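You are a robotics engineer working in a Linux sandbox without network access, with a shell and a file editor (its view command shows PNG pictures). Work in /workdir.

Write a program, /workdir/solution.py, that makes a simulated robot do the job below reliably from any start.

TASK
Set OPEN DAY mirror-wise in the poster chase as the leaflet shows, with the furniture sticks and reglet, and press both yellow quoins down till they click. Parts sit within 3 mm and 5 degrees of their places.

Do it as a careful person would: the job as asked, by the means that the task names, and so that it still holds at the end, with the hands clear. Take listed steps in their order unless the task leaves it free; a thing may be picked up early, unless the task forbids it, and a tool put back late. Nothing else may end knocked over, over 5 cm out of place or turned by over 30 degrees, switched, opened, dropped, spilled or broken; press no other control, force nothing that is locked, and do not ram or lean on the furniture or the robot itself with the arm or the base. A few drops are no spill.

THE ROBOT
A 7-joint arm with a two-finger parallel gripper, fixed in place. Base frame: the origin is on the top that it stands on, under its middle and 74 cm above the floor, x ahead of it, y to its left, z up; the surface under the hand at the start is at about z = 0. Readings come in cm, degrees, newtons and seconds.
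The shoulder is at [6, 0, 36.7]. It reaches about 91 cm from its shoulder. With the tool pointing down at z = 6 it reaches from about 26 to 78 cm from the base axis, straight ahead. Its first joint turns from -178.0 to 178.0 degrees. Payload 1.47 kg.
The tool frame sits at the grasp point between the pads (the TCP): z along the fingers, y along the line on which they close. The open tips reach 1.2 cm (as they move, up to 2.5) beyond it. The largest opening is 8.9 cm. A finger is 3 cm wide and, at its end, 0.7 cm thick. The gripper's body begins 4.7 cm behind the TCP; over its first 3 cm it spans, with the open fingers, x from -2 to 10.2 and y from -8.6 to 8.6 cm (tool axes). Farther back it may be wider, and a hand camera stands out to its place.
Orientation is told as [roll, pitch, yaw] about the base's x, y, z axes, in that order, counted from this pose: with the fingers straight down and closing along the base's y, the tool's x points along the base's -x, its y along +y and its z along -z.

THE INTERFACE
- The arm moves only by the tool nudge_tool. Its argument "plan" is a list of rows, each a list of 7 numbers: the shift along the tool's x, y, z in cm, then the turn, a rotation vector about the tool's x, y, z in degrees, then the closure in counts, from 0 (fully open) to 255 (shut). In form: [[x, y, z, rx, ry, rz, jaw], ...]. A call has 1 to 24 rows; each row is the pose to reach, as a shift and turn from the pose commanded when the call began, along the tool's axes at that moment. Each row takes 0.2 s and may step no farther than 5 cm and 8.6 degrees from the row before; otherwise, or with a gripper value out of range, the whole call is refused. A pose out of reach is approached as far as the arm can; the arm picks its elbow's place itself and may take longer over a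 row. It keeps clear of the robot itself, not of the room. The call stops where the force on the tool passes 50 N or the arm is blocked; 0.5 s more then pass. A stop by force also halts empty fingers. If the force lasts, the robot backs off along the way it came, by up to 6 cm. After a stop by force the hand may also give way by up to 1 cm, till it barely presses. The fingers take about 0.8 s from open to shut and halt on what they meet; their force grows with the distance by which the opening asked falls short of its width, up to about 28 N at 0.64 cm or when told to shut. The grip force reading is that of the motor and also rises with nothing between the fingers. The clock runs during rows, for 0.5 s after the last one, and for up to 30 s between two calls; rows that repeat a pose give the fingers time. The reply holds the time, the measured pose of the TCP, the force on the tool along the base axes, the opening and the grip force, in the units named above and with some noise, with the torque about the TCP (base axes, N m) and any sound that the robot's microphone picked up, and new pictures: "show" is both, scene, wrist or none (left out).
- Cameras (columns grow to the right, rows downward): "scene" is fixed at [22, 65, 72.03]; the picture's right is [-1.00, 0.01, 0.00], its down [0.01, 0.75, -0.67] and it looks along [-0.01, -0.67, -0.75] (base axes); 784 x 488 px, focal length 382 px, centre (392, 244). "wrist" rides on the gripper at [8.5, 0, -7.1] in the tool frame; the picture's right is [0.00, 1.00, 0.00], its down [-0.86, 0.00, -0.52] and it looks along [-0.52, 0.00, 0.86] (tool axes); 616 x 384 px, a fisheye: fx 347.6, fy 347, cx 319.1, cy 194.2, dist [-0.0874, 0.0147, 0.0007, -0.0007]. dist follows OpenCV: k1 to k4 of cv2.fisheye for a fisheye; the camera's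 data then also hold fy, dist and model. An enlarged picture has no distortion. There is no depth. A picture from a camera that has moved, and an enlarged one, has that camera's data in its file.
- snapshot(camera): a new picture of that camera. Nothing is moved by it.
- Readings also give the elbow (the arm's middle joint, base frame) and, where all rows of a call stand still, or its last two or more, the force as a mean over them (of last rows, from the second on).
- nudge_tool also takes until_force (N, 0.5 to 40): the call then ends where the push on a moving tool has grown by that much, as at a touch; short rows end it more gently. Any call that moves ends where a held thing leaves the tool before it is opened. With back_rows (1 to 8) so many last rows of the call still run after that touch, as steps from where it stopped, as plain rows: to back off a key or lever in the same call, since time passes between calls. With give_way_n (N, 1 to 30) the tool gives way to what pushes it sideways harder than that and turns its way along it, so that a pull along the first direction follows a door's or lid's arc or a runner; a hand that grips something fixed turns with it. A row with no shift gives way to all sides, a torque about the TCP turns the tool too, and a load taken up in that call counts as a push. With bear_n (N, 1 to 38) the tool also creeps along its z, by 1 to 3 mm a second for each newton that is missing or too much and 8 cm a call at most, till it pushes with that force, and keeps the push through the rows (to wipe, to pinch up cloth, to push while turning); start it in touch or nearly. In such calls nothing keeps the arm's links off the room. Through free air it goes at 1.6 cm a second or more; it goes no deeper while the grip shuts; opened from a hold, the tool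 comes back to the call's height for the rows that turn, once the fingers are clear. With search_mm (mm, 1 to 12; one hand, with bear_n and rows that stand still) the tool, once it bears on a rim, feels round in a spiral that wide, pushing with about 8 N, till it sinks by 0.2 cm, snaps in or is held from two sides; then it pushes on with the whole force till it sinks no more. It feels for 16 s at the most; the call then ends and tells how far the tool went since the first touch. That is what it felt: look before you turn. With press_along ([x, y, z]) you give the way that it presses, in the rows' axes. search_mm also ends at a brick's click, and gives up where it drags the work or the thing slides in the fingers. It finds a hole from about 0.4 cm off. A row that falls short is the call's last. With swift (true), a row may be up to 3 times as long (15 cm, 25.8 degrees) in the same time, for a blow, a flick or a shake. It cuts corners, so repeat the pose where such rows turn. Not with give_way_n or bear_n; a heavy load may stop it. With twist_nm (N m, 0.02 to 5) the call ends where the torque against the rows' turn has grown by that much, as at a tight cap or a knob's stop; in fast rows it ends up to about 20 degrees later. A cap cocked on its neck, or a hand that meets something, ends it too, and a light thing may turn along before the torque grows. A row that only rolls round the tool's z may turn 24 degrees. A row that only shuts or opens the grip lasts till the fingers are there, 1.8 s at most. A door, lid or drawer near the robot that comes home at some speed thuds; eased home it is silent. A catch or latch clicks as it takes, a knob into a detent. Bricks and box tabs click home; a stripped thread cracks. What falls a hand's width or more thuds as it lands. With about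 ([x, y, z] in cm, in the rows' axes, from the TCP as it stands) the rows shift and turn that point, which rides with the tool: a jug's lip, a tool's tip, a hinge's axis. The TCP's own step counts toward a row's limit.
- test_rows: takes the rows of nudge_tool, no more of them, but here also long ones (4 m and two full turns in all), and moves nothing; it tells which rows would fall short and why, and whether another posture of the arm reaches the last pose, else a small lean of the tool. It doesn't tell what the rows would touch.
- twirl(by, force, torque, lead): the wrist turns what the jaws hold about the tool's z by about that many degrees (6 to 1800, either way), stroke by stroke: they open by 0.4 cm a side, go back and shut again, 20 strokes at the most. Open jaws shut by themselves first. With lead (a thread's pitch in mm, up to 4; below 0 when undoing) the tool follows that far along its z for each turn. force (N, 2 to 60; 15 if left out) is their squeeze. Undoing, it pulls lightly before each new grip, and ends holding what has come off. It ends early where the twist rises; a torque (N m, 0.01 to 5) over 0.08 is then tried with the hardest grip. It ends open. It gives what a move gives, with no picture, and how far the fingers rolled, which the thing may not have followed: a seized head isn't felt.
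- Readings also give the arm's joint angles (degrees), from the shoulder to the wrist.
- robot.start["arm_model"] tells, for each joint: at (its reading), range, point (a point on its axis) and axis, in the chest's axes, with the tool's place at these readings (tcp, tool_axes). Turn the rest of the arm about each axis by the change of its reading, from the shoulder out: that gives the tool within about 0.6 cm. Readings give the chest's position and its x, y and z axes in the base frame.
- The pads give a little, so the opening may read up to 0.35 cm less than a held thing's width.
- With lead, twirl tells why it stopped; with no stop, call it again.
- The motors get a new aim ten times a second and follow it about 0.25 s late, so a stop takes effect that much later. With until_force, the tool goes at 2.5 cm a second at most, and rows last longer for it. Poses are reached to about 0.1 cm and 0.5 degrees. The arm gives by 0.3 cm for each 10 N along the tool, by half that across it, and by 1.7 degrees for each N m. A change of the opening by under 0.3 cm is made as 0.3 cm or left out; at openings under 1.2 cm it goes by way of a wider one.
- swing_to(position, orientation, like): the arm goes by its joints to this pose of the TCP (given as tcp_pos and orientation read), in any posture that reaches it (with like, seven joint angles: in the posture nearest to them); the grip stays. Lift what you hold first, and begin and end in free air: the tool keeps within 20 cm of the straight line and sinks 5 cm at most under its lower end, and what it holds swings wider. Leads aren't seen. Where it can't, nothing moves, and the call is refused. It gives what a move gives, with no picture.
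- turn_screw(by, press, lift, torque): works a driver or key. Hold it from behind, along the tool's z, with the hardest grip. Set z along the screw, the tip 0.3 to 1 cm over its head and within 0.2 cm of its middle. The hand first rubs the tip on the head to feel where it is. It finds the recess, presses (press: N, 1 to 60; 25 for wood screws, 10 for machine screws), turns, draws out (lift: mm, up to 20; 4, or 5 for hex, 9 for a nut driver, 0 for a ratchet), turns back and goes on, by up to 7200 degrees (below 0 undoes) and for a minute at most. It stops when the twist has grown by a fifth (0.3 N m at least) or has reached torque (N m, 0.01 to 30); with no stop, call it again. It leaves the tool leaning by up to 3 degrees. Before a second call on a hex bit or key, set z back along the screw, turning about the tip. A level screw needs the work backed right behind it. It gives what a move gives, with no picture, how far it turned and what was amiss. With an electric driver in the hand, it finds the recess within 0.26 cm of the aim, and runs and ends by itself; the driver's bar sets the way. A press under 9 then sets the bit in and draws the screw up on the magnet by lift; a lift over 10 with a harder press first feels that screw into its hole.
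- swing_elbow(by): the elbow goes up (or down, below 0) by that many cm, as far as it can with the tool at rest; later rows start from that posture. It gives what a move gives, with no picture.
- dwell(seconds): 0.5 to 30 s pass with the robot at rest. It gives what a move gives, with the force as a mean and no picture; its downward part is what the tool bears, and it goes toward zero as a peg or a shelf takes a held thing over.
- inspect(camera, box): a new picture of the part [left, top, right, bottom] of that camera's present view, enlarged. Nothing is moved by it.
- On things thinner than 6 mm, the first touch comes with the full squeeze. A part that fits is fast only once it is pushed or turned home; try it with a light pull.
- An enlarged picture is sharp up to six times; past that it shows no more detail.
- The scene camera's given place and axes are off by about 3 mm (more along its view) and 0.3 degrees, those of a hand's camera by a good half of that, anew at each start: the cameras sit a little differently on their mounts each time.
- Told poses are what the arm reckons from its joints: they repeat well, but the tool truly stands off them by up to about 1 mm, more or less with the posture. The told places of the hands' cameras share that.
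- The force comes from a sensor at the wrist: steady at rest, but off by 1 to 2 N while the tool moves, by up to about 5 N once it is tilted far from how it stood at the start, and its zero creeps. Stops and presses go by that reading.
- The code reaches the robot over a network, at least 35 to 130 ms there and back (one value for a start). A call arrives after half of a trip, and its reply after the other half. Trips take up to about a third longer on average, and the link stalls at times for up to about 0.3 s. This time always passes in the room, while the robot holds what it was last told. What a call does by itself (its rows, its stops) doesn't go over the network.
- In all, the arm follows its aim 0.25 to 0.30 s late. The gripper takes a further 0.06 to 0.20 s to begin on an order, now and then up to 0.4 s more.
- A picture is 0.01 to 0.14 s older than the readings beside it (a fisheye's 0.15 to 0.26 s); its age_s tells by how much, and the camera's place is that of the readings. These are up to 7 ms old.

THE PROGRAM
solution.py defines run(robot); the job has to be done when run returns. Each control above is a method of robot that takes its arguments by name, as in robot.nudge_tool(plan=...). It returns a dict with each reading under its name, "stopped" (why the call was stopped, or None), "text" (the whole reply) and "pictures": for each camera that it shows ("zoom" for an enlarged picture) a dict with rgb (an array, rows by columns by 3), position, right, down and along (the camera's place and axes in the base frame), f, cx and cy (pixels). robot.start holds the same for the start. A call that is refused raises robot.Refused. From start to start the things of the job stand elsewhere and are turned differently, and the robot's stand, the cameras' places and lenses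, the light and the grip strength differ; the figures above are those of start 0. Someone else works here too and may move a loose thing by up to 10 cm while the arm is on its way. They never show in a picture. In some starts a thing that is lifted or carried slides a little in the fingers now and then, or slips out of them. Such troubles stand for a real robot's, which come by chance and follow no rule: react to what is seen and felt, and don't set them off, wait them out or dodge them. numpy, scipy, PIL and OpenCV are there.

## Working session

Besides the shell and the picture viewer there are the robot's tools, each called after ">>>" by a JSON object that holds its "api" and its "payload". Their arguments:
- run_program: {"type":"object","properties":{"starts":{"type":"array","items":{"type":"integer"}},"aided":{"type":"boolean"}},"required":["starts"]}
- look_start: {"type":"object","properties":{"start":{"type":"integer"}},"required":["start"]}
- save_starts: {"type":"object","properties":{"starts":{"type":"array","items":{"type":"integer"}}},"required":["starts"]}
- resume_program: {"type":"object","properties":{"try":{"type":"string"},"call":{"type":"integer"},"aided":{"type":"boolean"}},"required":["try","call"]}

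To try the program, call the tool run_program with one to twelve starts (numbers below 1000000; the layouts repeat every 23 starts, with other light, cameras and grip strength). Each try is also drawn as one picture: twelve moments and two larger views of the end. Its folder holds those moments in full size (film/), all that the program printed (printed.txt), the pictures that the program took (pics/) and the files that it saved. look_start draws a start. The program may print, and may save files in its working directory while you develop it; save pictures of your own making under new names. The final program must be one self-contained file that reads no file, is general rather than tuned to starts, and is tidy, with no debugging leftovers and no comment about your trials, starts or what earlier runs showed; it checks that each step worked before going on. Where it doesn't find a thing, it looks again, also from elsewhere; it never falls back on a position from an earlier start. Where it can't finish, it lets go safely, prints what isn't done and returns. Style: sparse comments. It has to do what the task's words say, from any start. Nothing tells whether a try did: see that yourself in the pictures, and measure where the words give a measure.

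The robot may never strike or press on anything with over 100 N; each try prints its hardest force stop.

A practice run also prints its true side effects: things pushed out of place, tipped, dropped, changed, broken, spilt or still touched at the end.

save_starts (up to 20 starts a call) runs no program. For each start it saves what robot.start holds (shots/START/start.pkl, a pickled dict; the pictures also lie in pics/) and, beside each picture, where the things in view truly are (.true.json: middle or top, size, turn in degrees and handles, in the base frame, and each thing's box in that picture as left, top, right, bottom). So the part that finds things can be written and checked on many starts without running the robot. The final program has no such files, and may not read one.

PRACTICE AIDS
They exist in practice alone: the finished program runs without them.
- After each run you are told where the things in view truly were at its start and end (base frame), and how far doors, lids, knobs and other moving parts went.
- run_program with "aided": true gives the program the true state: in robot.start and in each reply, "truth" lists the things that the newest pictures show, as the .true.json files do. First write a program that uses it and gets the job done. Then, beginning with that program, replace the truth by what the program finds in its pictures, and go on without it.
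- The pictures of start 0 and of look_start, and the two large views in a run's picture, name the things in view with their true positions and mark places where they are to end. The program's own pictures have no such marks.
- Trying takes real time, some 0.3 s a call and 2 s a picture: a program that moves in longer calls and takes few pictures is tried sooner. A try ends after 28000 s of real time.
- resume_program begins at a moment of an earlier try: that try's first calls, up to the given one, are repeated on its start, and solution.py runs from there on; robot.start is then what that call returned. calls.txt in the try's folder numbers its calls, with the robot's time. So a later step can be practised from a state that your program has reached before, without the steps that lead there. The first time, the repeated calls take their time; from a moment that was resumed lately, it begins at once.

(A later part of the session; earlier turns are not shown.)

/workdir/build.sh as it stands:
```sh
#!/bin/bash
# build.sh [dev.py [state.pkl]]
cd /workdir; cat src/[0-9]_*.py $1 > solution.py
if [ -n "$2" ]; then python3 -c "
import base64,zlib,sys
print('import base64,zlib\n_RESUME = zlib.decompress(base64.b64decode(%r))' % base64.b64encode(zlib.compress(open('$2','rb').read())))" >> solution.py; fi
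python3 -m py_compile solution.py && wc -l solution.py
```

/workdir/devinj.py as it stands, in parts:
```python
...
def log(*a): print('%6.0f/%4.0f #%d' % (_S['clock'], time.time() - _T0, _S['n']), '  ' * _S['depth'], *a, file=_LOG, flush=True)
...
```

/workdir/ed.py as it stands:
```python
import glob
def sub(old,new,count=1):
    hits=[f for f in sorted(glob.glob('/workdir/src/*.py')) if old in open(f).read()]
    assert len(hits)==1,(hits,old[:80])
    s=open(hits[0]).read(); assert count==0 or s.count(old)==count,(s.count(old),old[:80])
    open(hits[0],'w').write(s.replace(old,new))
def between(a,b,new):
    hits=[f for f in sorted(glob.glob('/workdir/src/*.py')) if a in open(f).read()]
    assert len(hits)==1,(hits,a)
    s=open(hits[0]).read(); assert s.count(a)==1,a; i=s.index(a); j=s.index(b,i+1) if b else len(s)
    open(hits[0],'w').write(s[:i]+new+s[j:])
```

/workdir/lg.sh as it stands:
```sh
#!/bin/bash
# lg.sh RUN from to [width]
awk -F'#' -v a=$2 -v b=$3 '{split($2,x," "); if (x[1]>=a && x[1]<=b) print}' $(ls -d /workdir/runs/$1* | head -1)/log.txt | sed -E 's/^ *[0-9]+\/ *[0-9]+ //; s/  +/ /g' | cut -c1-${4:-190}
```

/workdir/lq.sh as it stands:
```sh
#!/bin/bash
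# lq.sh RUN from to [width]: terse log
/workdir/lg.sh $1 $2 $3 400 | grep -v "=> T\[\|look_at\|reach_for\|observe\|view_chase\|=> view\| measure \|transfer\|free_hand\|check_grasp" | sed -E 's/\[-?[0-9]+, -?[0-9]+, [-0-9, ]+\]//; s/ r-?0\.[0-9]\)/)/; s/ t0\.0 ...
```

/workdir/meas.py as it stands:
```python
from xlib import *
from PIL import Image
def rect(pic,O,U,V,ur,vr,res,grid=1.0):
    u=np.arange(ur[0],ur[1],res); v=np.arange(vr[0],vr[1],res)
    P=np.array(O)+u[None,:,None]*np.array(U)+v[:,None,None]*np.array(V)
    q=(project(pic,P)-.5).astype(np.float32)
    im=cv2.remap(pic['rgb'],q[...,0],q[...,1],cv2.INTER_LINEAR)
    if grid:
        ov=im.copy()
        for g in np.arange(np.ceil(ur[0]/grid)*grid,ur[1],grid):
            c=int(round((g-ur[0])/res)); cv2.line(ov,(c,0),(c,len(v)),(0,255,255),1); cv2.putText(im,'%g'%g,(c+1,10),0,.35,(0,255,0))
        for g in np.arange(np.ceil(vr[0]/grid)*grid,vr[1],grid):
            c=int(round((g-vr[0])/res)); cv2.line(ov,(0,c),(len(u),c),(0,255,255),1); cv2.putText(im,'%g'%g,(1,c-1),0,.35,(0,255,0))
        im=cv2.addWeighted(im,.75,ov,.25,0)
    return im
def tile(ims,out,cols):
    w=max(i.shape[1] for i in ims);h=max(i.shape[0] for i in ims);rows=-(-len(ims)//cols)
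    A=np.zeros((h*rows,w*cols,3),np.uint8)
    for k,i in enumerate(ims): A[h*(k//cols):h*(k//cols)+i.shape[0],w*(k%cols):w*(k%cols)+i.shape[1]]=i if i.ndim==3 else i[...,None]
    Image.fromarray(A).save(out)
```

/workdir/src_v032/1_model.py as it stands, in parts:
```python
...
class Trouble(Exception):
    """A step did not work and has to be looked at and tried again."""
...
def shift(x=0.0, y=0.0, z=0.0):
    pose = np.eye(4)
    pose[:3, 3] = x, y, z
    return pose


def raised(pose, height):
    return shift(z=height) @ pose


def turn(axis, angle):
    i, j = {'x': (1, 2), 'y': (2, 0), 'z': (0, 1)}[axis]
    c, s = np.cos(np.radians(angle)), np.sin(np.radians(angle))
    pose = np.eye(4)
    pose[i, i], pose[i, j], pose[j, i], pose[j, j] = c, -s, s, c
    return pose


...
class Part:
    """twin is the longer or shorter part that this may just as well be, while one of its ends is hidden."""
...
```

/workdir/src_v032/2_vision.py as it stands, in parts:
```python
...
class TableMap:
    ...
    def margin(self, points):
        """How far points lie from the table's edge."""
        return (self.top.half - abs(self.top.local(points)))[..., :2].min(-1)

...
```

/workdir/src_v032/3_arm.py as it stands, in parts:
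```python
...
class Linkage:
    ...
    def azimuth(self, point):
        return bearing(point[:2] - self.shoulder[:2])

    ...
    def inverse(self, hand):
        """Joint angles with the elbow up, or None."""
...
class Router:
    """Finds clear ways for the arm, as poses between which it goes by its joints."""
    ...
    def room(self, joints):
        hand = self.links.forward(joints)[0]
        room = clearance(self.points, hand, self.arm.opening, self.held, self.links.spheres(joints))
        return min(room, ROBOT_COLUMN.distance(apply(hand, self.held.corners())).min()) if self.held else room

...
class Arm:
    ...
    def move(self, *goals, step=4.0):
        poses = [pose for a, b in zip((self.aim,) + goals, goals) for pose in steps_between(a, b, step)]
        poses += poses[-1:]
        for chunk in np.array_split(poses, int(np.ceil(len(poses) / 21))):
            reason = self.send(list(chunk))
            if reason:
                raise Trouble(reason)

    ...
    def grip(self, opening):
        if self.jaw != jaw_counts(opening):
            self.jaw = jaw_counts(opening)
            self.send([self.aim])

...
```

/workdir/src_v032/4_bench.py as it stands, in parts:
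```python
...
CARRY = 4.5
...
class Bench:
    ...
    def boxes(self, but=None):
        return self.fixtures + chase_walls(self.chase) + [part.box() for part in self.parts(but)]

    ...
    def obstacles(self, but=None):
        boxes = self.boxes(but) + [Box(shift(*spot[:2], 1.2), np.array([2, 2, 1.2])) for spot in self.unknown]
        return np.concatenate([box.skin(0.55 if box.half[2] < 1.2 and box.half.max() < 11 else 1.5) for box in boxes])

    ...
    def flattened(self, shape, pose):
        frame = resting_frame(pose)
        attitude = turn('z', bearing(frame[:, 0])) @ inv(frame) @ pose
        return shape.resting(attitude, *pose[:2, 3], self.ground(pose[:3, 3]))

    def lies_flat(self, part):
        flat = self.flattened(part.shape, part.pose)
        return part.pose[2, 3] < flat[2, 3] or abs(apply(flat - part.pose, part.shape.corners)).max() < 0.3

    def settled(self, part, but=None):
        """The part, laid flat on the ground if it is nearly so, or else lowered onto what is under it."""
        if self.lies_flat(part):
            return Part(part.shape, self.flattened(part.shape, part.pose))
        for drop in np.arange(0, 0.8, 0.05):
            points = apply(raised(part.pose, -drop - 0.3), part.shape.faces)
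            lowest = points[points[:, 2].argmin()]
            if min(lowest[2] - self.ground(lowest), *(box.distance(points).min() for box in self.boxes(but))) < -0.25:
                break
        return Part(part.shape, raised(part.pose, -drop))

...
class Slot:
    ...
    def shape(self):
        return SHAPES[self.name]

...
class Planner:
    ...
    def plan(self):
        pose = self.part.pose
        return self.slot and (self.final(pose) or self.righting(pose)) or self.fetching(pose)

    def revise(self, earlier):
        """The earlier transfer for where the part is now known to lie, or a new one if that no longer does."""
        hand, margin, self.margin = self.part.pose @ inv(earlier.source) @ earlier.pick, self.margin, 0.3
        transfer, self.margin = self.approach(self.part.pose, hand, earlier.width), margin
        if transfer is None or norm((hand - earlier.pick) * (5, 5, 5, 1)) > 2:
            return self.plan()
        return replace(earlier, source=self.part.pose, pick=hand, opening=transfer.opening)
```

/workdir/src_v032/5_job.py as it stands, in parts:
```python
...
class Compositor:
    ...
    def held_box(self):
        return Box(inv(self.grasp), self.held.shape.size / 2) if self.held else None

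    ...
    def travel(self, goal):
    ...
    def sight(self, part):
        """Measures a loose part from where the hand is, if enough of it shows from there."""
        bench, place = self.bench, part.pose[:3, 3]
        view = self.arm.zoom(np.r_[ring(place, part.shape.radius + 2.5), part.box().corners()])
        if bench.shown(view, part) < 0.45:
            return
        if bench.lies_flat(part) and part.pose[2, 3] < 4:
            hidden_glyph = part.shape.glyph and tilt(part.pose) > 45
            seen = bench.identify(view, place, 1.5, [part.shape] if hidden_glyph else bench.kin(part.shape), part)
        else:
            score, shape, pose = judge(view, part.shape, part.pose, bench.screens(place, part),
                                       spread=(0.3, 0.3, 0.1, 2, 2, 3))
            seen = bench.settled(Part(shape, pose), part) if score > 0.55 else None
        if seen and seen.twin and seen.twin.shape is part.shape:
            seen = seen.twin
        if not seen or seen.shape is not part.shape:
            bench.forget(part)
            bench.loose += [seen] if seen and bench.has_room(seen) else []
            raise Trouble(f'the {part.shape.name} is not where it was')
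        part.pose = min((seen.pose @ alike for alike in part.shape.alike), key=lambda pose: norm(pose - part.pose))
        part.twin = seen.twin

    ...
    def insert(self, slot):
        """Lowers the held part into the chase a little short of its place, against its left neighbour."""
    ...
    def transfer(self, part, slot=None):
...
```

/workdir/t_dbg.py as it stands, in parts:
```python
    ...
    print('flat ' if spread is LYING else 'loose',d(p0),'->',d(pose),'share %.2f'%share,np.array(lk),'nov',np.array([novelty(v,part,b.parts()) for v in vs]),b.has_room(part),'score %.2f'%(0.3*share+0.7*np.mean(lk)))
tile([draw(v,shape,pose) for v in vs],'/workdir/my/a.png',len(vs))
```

View /workdir/runs/032_start68/film.png

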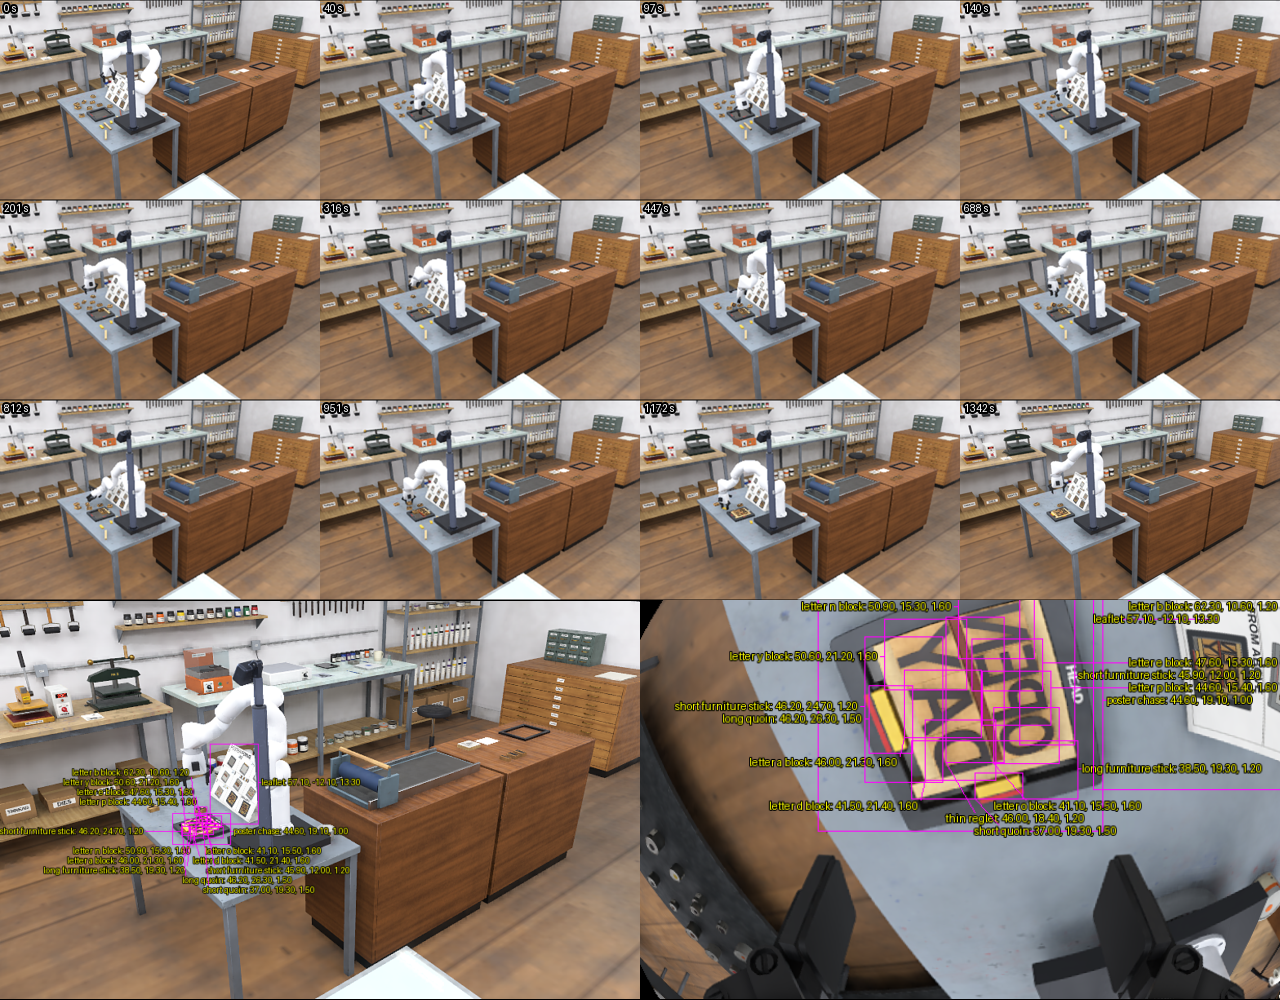

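```bash
cd /workdir && ls runs/032_start68/pics | grep png | sed -n '50,135p' | tr '\n' ' '; echo; python3 - <<'EOF'
import glob,cv2,sys
sys.path.insert(0,'/workdir')
from meas import tile
fs=sorted(glob.glob('runs/032_start68/pics/*.png'))
ims=[]
for f in fs[48:78]:
    im=cv2.imread(f)[...,::-1]; s=220/max(im.shape); im=cv2.resize(im,None,fx=s,fy=s,interpolation=cv2.INTER_AREA).copy(); cv2.putText(im,f.split('/')[-1][:3],(2,14),0,.5,(255,0,0),1); ims.append(im)
tile(ims,'my/a.png',6)
EOF
```

```text
233_zoom.png 246_zoom.png 248_zoom.png 258_zoom.png 260_zoom.png 262_zoom.png 264_zoom.png 267_zoom.png 269_zoom.png 272_zoom.png 274_zoom.png 278_zoom.png 283_zoom.png 285_zoom.png 289_zoom.png 295_zoom.png 298_zoom.png 301_zoom.png 304_zoom.png 306_zoom.png 311_zoom.png 316_zoom.png 319_zoom.png 323_zoom.png 325_zoom.png 329_zoom.png 332_zoom.png 334_zoom.png 337_zoom.png 341_zoom.png 344_zoom.png 347_zoom.png 351_zoom.png 355_zoom.png 357_zoom.png 359_zoom.png 362_zoom.png 367_zoom.png 371_zoom.png 374_zoom.png 377_zoom.png 382_zoom.png 386_zoom.png 390_zoom.png 393_zoom.png 398_zoom.png 401_zoom.png 405_zoom.png 409_zoom.png 415_zoom.png 418_zoom.png 422_zoom.png 427_zoom.png 430_zoom.png 434_zoom.png 436_zoom.png 440_zoom.png 443_zoom.png 445_zoom.png 449_zoom.png 453_zoom.png 455_zoom.png 458_zoom.png 461_zoom.png 465_zoom.png 468_zoom.png 471_zoom.png 475_zoom.png 477_zoom.png 481_zoom.png 483_zoom.png 486_zoom.png 488_zoom.png 492_zoom.png 494_zoom.png 506_zoom.png 508_zoom.png 523_zoom.png 525_zoom.png 532_wrist.png 533_zoom.png 541_zoom.png 550_zoom.png 554_zoom.png 556_zoom.png 562_wrist.png 
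```

View /workdir/my/a.png

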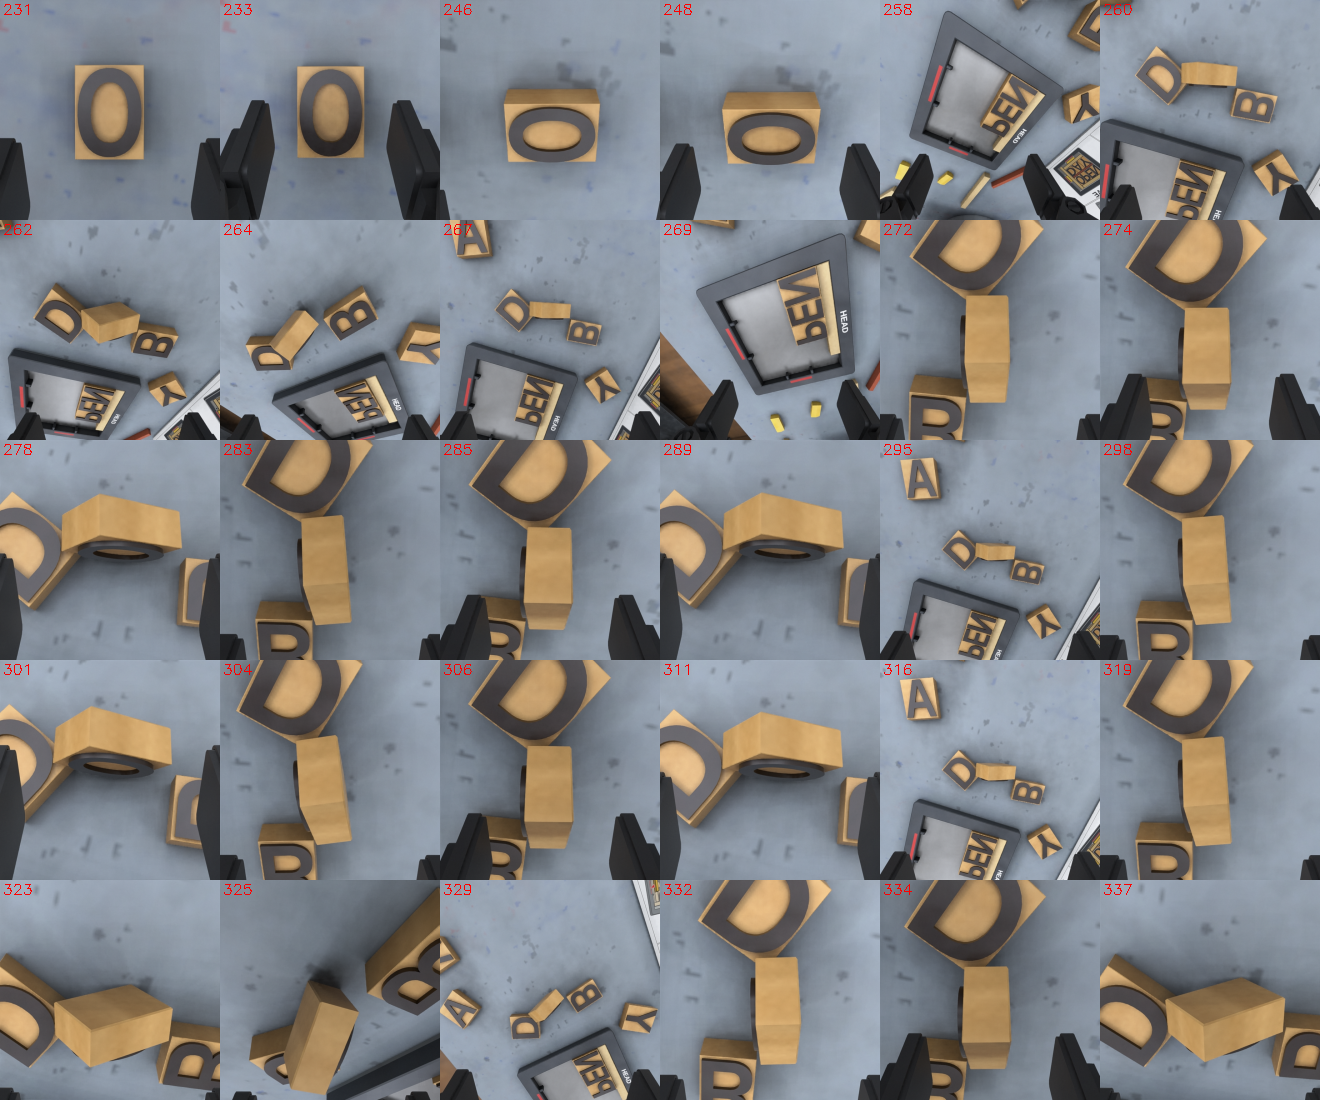

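```bash
cd /workdir && cat > e1.py <<'EOF'
import sys; sys.path.insert(0,'/workdir')
from ed import *
sub('''            seen = bench.settled(Part(shape, pose), part) if score > 0.55 else None
''','''            # One view tells less about a perched part than the three in which it was found.
            pose = bench.flattened(shape, pose) if bench.lies_flat(part) else part.pose
            seen = Part(shape, pose) if score > 0.55 else None
''')
sub('''        if transfer is None or norm((hand - earlier.pick) * (5, 5, 5, 1)) > 2:
            return self.plan()
        return replace(earlier, source=self.part.pose, pick=hand, opening=transfer.opening)
''','''        if norm((hand - earlier.pick) * (5, 5, 5, 1)) > (2.0 if transfer else 0.25):
            return self.plan()
        return replace(earlier, source=self.part.pose, pick=hand, opening=(transfer or earlier).opening)
''')
sub('def settled(self, part, but=None):','def settled(self, part):')
sub('for box in self.boxes(but))) < -0.25:','for box in self.boxes())) < -0.25:')
EOF
python3 e1.py && cat > inj3.py <<'EOF'
_MAXT = 12
_ins = Compositor.insert; _dropped = set(); _rng = []
def _insert(s, slot):
    if not _rng: _rng.append(np.random.default_rng(int(abs(s.bench.chase[:2, 3].round()) @ (100, 1)) + _SEED))
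    r = _rng[0]
    if slot.title not in _dropped:
        _dropped.add(slot.title)
        p, u, v, a, k = r.random(), *r.uniform(-2.5, 2.5, 2), r.uniform(-60, 60), r.integers(100)
        near = [q for q in s.bench.loose if 30 < norm(q.pose[:2, 3]) < 70 and s.bench.table.margin(q.pose[:3, 3]) > 10]
        if p < _P and near:
            q = near[k % len(near)].pose[:3, 3]
            hand = shift(q[0] + u, q[1] + v, CARRY + 1 + slot.shape.size[2] / 2) @ turn('z', a + s.arm.links.azimuth(q)) @ s.grasp
            if s.arm.links.inverse(hand) is not None and Router(s.arm, s.bench.obstacles(), s.held_box()).room(s.arm.links.inverse(hand)) > 1:
                s.travel(hand); log('FAKE DROP', slot.title, '%.1f %.1f %.0f' % (u, v, a)); print('FAKE DROP', slot.title, 'on', near[k % len(near)].shape.name, '#%d' % _S['n'])
                s.arm.grip(s.arm.opening + 0.8); s.arm.move(raised(hand, 3)); s.arm.grip(0)
                raise Trouble('x')
    return _ins(s, slot)
Compositor.insert = _insert
_SEED, _P = 0, 0.4
EOF
cat dev.py inj3.py > devinj.py && ./build.sh devinj.py && awk 'length>120' src/*.py
```

```text
2314 solution.py
```

>>> {"api": "run_program", "payload": {"starts": [22,8,12,14,18,0]}}

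```text
start 22: the program ran to its end; ended at 1267 s after 806 calls; force stops 0; side effects: none; picture: runs/033_start22/film.png
truly, at the start (base frame, cm): poster chase middle [44.5, 19.1, 1.0], turned 179.0 degrees; letter o block middle [87.1, 6.7, 1.2], turned 102.0 degrees; letter p block middle [79.8, 20.3, 1.2], turned 46.0 degrees; letter e block middle [73.4, 13.8, 1.2], turned -7.0 degrees; letter n block middle [52.3, 34.5, 1.2], turned -16.0 degrees; letter d block middle [62.5, 22.0, 1.2], turned 154.0 degrees; letter a block middle [70.7, 30.6, 1.2], turned -69.0 degrees; letter y block middle [54.1, 3.9, 1.2], turned 142.0 degrees; short furniture stick middle [8.2, 32.7, 0.8], turned 152.0 degrees; short furniture stick middle [20.1, 24.8, 0.8], turned 178.0 degrees; thin reglet middle [33.8, 3.6, 0.8], turned -26.0 degrees; long furniture stick middle [23.0, 9.7, 0.8], turned 180.0 degrees; long quoin middle [22.5, 29.2, 0.6], turned 176.0 degrees; short quoin middle [24.6, 18.7, 0.6], turned -108.0 degrees; leaflet middle [57.1, -12.1, 13.3], turned 179.0 degrees; letter b block middle [63.0, 10.9, 1.2], turned -176.0 degrees
truly, at the end (base frame, cm): poster chase middle [44.6, 19.1, 1.0], turned 179.0 degrees; letter o block middle [41.1, 15.5, 1.6], turned -1.0 degrees; letter p block middle [44.6, 15.4, 1.6], turned 179.0 degrees; letter e block middle [47.6, 15.3, 1.6], turned 179.0 degrees; letter n block middle [50.9, 15.3, 1.6], turned -1.0 degrees; letter d block middle [41.5, 21.4, 1.6], turned 179.0 degrees; letter a block middle [46.0, 21.3, 1.6], turned 179.0 degrees; letter y block middle [50.6, 21.2, 1.6], turned 179.0 degrees; short furniture stick middle [46.2, 24.7, 1.2], turned 179.0 degrees; short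 furniture stick middle [45.9, 12.0, 1.2], turned 179.0 degrees; thin reglet middle [46.0, 18.3, 1.2], turned -1.0 degrees; long furniture stick middle [38.5, 19.3, 1.2], turned -91.0 degrees; long quoin middle [46.2, 26.3, 1.5], turned -1.0 degrees; short quoin middle [37.0, 19.3, 1.5], turned 178.0 degrees; letter b block middle [63.0, 10.9, 1.2], turned -176.0 degrees; leaflet middle [57.1, -12.1, 13.3], turned 179.0 degrees
truly, parts that move: proof press carriage slides from 0 (shut) to 600 (open) mm: 0 at the start, 0 to 0 on the way, 0 at the end; proof press roller turns from 0 (shut) to 360 (open) degrees: 0 at the start, 0 to 0 on the way, 0 at the end
FAKE DROP letter E on D #127
x; looking again
FAKE DROP letter O on B #271
x; looking again
the hand fell short; looking again
FAKE DROP letter A on D #437
x; looking again
FAKE DROP foot stick on B #561
x; looking again
the long stick is not where it was; looking again
OPEN DAY is set and locked
done 13/13, clock 1267, real 1883, calls 806

start 8: the program ran to its end; ended at 1195 s after 790 calls; force stops 0; side effects: none; picture: runs/033_start8/film.png
truly, at the start (base frame, cm): poster chase middle [36.3, -36.2, 1.0], turned 48.0 degrees; letter o block middle [26.6, -7.2, 1.2], turned -137.0 degrees; letter p block middle [19.4, 2.1, 1.2], turned -161.0 degrees; letter e block middle [32.1, 2.8, 1.2], turned 96.0 degrees; letter n block middle [17.4, -30.4, 1.2], turned 42.0 degrees; letter d block middle [51.4, -18.4, 1.2], turned 135.0 degrees; letter a block middle [21.6, -20.8, 1.2], turned 0.0 degrees; letter y block middle [43.0, -4.4, 1.2], turned 129.0 degrees; short furniture stick middle [51.4, -49.1, 0.8], turned 143.0 degrees; short furniture stick middle [56.0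, -46.2, 0.8], turned -45.0 degrees; thin reglet middle [61.5, -28.5, 0.8], turned 16.0 degrees; long furniture stick middle [64.1, -39.3, 0.8], turned 69.0 degrees; long quoin middle [58.5, -61.1, 0.6], turned 161.0 degrees; short quoin middle [46.8, -55.3, 0.6], turned -109.0 degrees; leaflet middle [67.7, -7.8, 13.3], turned -45.0 degrees; letter b block middle [32.6, -12.7, 1.2], turned -41.0 degrees
truly, at the end (base frame, cm): poster chase middle [36.3, -36.2, 1.0], turned 48.0 degrees; letter o block middle [35.8, -31.2, 1.6], turned 48.0 degrees; letter p block middle [33.5, -33.8, 1.6], turned 48.0 degrees; letter e block middle [31.5, -36.1, 1.6], turned 48.0 degrees; letter n block middle [29.3, -38.6, 1.6], turned 48.0 degrees; letter d block middle [40.1, -35.4, 1.6], turned 48.0 degrees; letter a block middle [37.1, -38.7, 1.6], turned 48.0 degrees; letter y block middle [34.0, -42.2, 1.6], turned 48.0 degrees; short furniture stick middle [39.5, -41.0, 1.2], turned -132.0 degrees; short furniture stick middle [30.1, -32.6, 1.2], turned -132.0 degrees; thin reglet middle [34.8, -36.8, 1.2], turned -132.0 degrees; long furniture stick middle [40.4, -31.7, 1.2], turned 138.0 degrees; long quoin middle [40.7, -42.1, 1.5], turned 48.0 degrees; short quoin middle [41.4, -30.5, 1.5], turned 49.0 degrees; letter b block middle [32.7, -12.7, 1.2], turned -40.0 degrees; letter v block middle [8.6, -13.5, 1.2], turned -43.0 degrees
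FAKE DROP head stick on Y #55
x; looking again
FAKE DROP letter E on D #138
x; looking again
FAKE DROP reglet on Y #303
x; looking again
FAKE DROP letter A on short stick #427
x; looking again
FAKE DROP side stick on B #573
x; looking again
FAKE DROP short quoin on B #699
x; looking again
OPEN DAY is set and locked
done 13/13, clock 1195, real 1779, calls 790

start 12: the program ran to its end; ended at 1383 s after 848 calls; force stops 0; side effects: none; picture: runs/033_start12/film.png
truly, at the start (base frame, cm): poster chase middle [45.1, 20.1, 1.0], turned 176.0 degrees; letter o block middle [87.0, 2.4, 1.2], turned 127.0 degrees; letter p block middle [77.7, 20.0, 1.2], turned 55.0 degrees; letter e block middle [61.7, 27.9, 1.2], turned 98.0 degrees; letter n block middle [43.2, 36.2, 1.2], turned -154.0 degrees; letter d block middle [69.3, 23.6, 1.2], turned 110.0 degrees; letter a block middle [57.1, 2.7, 1.2], turned -171.0 degrees; letter y block middle [77.7, -0.8, 1.2], turned -163.0 degrees; short furniture stick middle [21.2, 15.8, 0.8], turned -175.0 degrees; short furniture stick middle [32.2, 35.2, 0.8], turned 172.0 degrees; thin reglet middle [41.6, 0.8, 0.8], turned 172.0 degrees; long furniture stick middle [20.4, 11.3, 0.8], turned 178.0 degrees; long quoin middle [26.3, 23.1, 0.6], turned -31.0 degrees; short quoin middle [10.8, 27.9, 0.6], turned -27.0 degrees; letter b block middle [63.0, 10.9, 1.2], turned -176.0 degrees; leaflet middle [52.1, -17.5, 13.3], turned -178.0 degrees
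truly, at the end (base frame, cm): poster chase middle [45.2, 20.1, 1.0], turned 176.0 degrees; letter o block middle [41.6, 16.6, 1.6], turned 176.0 degrees; letter p block middle [45.0, 16.4, 1.6], turned 176.0 degrees; letter e block middle [48.1, 16.2, 1.6], turned 176.0 degrees; letter n block middle [51.3, 16.0, 1.6], turned -4.0 degrees; letter d block middle [42.2, 22.5, 1.6], turned 176.0 degrees; letter a block middle [46.7, 22.2, 1.6], turned 176.0 degrees; letter y block middle [51.3, 21.9, 1.6], turned 176.0 degrees; short furniture stick middle [47.0, 25.6, 1.2], turned -4.0 degrees; short furniture stick middle [46.2, 13.0, 1.2], turned 176.0 degrees; thin reglet middle [46.6, 19.3, 1.2], turned 176.0 degrees; long furniture stick middle [39.1, 20.5, 1.2], turned 86.0 degrees; long quoin middle [47.1, 27.2, 1.5], turned 176.0 degrees; short quoin middle [37.6, 20.6, 1.5], turned -4.0 degrees; letter b block middle [63.0, 10.8, 1.2], turned 180.0 degrees; leaflet middle [52.1, -17.5, 13.3], turned -178.0 degrees
truly, parts that move: proof press carriage slides from 0 (shut) to 600 (open) mm: 0 at the start, 0 to 0 on the way, 0 at the end; proof press roller turns from 0 (shut) to 360 (open) degrees: 0 at the start, 0 to 0 on the way, 0 at the end
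FAKE DROP letter N on B #84
x; looking again
FAKE DROP letter P on A #180
x; looking again
FAKE DROP letter A on long quoin #384
x; looking again
FAKE DROP foot stick on B #496
x; looking again
FAKE DROP side stick on long quoin #574
x; looking again
FAKE DROP long quoin on B #668
x; looking again
FAKE DROP short quoin on B #775
x; looking again
OPEN DAY is set and locked
done 13/13, clock 1383, real 2057, calls 848

start 14: the program ran to its end; ended at 1596 s after 950 calls; force stops 0; side effects: none; picture: runs/033_start14/film.png
truly, at the start (base frame, cm): poster chase middle [47.4, 19.5, 1.0], turned -176.0 degrees; letter o block middle [84.2, 5.4, 1.2], turned -118.0 degrees; letter p block middle [77.5, 35.6, 1.2], turned -95.0 degrees; letter e block middle [40.8, 34.7, 1.2], turned -35.0 degrees; letter n block middle [68.8, 3.0, 1.2], turned -155.0 degrees; letter d block middle [73.5, 12.2, 1.2], turned -165.0 degrees; letter a block middle [70.0, 24.6, 1.2], turned 21.0 degrees; letter y block middle [70.1, 34.8, 1.2], turned -6.0 degrees; short furniture stick middle [51.1, 1.8, 0.8], turned 168.0 degrees; short furniture stick middle [15.9, 27.3, 0.8], turned -115.0 degrees; thin reglet middle [28.3, 32.9, 0.8], turned 110.0 degrees; long furniture stick middle [29.1, 17.2, 0.8], turned -110.0 degrees; long quoin middle [54.4, 38.8, 0.6], turned 4.0 degrees; short quoin middle [20.9, 14.5, 0.6], turned -62.0 degrees
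truly, at the end (base frame, cm): poster chase middle [47.4, 19.5, 1.0], turned -176.0 degrees; letter o block middle [44.3, 15.6, 1.6], turned -176.0 degrees; letter p block middle [47.7, 15.8, 1.6], turned -176.0 degrees; letter e block middle [50.8, 16.0, 1.6], turned -176.0 degrees; letter n block middle [54.0, 16.2, 1.6], turned 4.0 degrees; letter d block middle [44.1, 21.5, 1.6], turned -176.0 degrees; letter a block middle [48.6, 21.8, 1.6], turned -176.0 degrees; letter y block middle [53.2, 22.1, 1.6], turned -176.0 degrees; short furniture stick middle [49.3, 12.6, 1.2], turned -176.0 degrees; short furniture stick middle [48.5, 25.2, 1.2], turned 4.0 degrees; thin reglet middle [48.9, 18.9, 1.2], turned 4.0 degrees; long furniture stick middle [41.3, 19.2, 1.2], turned -86.0 degrees; long quoin middle [48.4, 26.8, 1.5], turned -176.0 degrees; short quoin middle [39.8, 19.0, 1.5], turned -176.0 degrees; letter b block middle [63.4, 10.7, 1.2], turned -179.0 degrees; leaflet middle [48.0, -15.4, 13.3], turned 179.0 degrees
truly, parts that move: proof press carriage slides from 0 (shut) to 600 (open) mm: 0 at the start, 0 to 0 on the way, 0 at the end; proof press roller turns from 0 (shut) to 360 (open) degrees: 0 at the start, 0 to 0 on the way, 0 at the end
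FAKE DROP letter N on short stick #85
x; looking again
FAKE DROP letter P on short stick #196
x; looking again
FAKE DROP letter O on B #294
x; looking again
FAKE DROP reglet on B #350
x; looking again
FAKE DROP letter A on B #486
x; looking again
FAKE DROP foot stick on B #574
x; looking again
FAKE DROP long quoin on B #778
x; looking again
the long quoin is not where it was; looking again
OPEN DAY is set and locked
done 13/13, clock 1596, real 2405, calls 950

start 18: the program ran to its end; ended at 1511 s after 948 calls; force stops 0; side effects: none; picture: runs/033_start18/film.png
truly, at the start (base frame, cm): poster chase middle [46.9, 11.2, 1.0], turned 9.0 degrees; letter o block middle [64.3, -6.5, 1.2], turned 39.0 degrees; letter p block middle [69.4, 7.4, 1.2], turned 171.0 degrees; letter e block middle [88.1, -3.2, 1.2], turned 3.0 degrees; letter n block middle [47.0, -7.5, 1.2], turned -105.0 degrees; letter d block middle [72.1, 22.5, 1.2], turned -60.0 degrees; letter a block middle [63.3, 16.2, 1.2], turned -179.0 degrees; letter y block middle [75.8, 3.6, 1.2], turned 91.0 degrees; short furniture stick middle [25.3, 14.5, 0.8], turned 16.0 degrees; short furniture stick middle [20.7, 2.1, 0.8], turned 173.0 degrees; thin reglet middle [14.3, 23.3, 0.8], turned -4.0 degrees; long furniture stick middle [24.7, -3.3, 0.8], turned -170.0 degrees; long quoin middle [30.4, 25.4, 0.6], turned 150.0 degrees; short quoin middle [22.0, -9.0, 0.6], turned 69.0 degrees; leaflet middle [41.7, -24.6, 13.3], turned -177.0 degrees; letter b block middle [63.0, 0.9, 1.2], turned -176.0 degrees
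truly, at the end (base frame, cm): poster chase middle [46.9, 11.2, 1.0], turned 9.0 degrees; letter o block middle [49.6, 15.4, 1.6], turned -171.0 degrees; letter p block middle [46.2, 14.8, 1.6], turned 9.0 degrees; letter e block middle [43.2, 14.3, 1.6], turned 9.0 degrees; letter n block middle [40.0, 13.8, 1.6], turned -171.0 degrees; letter d block middle [50.3, 9.5, 1.6], turned 9.0 degrees; letter a block middle [45.9, 8.8, 1.6], turned 9.0 degrees; letter y block middle [41.4, 8.0, 1.6], turned 9.0 degrees; short furniture stick middle [46.3, 5.5, 1.2], turned 9.0 degrees; short furniture stick middle [44.3, 17.9, 1.2], turned -171.0 degrees; thin reglet middle [45.3, 11.7, 1.2], turned 9.0 degrees; long furniture stick middle [52.8, 12.2, 1.2], turned -81.0 degrees; long quoin middle [46.6, 3.8, 1.5], turned -171.0 degrees; short quoin middle [54.4, 12.4, 1.5], turned -171.0 degrees; letter b block middle [63.1, 0.9, 1.2], turned -178.0 degrees; leaflet middle [41.7, -24.6, 13.3], turned -177.0 degrees
truly, parts that move: proof press carriage slides from 0 (shut) to 600 (open) mm: 0 at the start, 0 to 0 on the way, 0 at the end; proof press roller turns from 0 (shut) to 360 (open) degrees: 0 at the start, 0 to 0 on the way, 0 at the end
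FAKE DROP head stick on O #68
x; looking again
the E is not where it was; looking again
stopped in row 4: the held thing left the tool; the commanded pose is now the measured one; looking again
FAKE DROP letter P on O #253
x; looking again
FAKE DROP letter O on A #319
x; looking again
FAKE DROP reglet on B #420
x; looking again
FAKE DROP letter A on B #556
x; looking again
FAKE DROP long quoin on B #811
x; looking again
OPEN DAY is set and locked
done 13/13, clock 1511, real 2254, calls 948

start 0: the program ran to its end; ended at 1995 s after 1192 calls; force stops 0; side effects: none; picture: runs/033_start0/film.png
truly, at the start (base frame, cm): poster chase middle [47.1, 19.1, 1.0], turned 178.0 degrees; letter o block middle [82.3, 18.5, 1.2], turned -35.0 degrees; letter p block middle [71.9, 3.2, 1.2], turned -64.0 degrees; letter e block middle [81.2, 3.4, 1.2], turned 87.0 degrees; letter n block middle [48.3, 34.2, 1.2], turned -28.0 degrees; letter d block middle [62.8, 19.4, 1.2], turned 62.0 degrees; letter a block middle [68.0, 26.9, 1.2], turned 171.0 degrees; letter y block middle [73.8, 11.0, 1.2], turned 88.0 degrees; short furniture stick middle [23.8, 28.4, 0.8], turned -7.0 degrees; short furniture stick middle [24.2, 20.2, 0.8], turned 174.0 degrees; thin reglet middle [20.4, 9.3, 0.8], turned -170.0 degrees; long furniture stick middle [34.7, 1.2, 0.8], turned 17.0 degrees; long quoin middle [26.2, 33.8, 0.6], turned -10.0 degrees; short quoin middle [9.1, 22.8, 0.6], turned 172.0 degrees; leaflet middle [50.0, -15.3, 13.3], turned -174.0 degrees; letter b block middle [63.0, 10.9, 1.2], turned -176.0 degrees
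truly, at the end (base frame, cm): poster chase middle [47.2, 19.1, 1.0], turned 178.0 degrees; letter o block middle [43.7, 15.5, 1.6], turned 178.0 degrees; letter p block middle [47.2, 15.4, 1.6], turned 178.0 degrees; letter e block middle [50.2, 15.3, 1.6], turned 178.0 degrees; letter n block middle [53.5, 15.2, 1.6], turned 178.0 degrees; letter d block middle [44.1, 21.4, 1.6], turned 178.0 degrees; letter a block middle [48.6, 21.3, 1.6], turned 178.0 degrees; letter y block middle [53.2, 21.1, 1.6], turned 178.0 degrees; short furniture stick middle [48.9, 24.6, 1.2], turned 178.0 degrees; short furniture stick middle [48.4, 12.0, 1.2], turned 178.0 degrees; thin reglet middle [48.6, 18.3, 1.2], turned -2.0 degrees; long furniture stick middle [41.1, 19.3, 1.2], turned 88.0 degrees; long quoin middle [48.9, 26.2, 1.5], turned 178.0 degrees; short quoin middle [39.6, 19.3, 1.5], turned 178.0 degrees; letter b block middle [63.2, 11.1, 1.2], turned -177.0 degrees; leaflet middle [50.0, -15.4, 13.3], turned -174.0 degrees
truly, parts that move: proof press carriage slides from 0 (shut) to 600 (open) mm: 0 at the start, 0 to 0 on the way, 0 at the end; proof press roller turns from 0 (shut) to 360 (open) degrees: 0 at the start, 0 to 0 on the way, 0 at the end
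FAKE DROP letter N on B #88
x; looking again
FAKE DROP letter P on B #211
x; looking again
FAKE DROP letter O on D #309
x; looking again
FAKE DROP reglet on D #379
x; looking again
the reglet is not where it was; looking again
solution.py:622: RuntimeWarning: invalid value encountered in scalar divide
  return (model * (2.0 * colour - 1))[seen].sum() / max(abs(model[seen]).sum(), shown * abs(model).sum())
the reglet is not where it was; looking again
the letter E is not where it was put; looking again
FAKE DROP letter A on short stick #690
x; looking again
FAKE DROP foot stick on B #796
x; looking again
FAKE DROP long quoin on B #937
x; looking again
the long quoin is not where it was; looking again
the long quoin does not stay in one place; looking again
the long quoin does not stay in one place; looking again
the long quoin does not stay in one place; looking again
OPEN DAY is set and locked
done 13/13, clock 1995, real 3009, calls 1192
```

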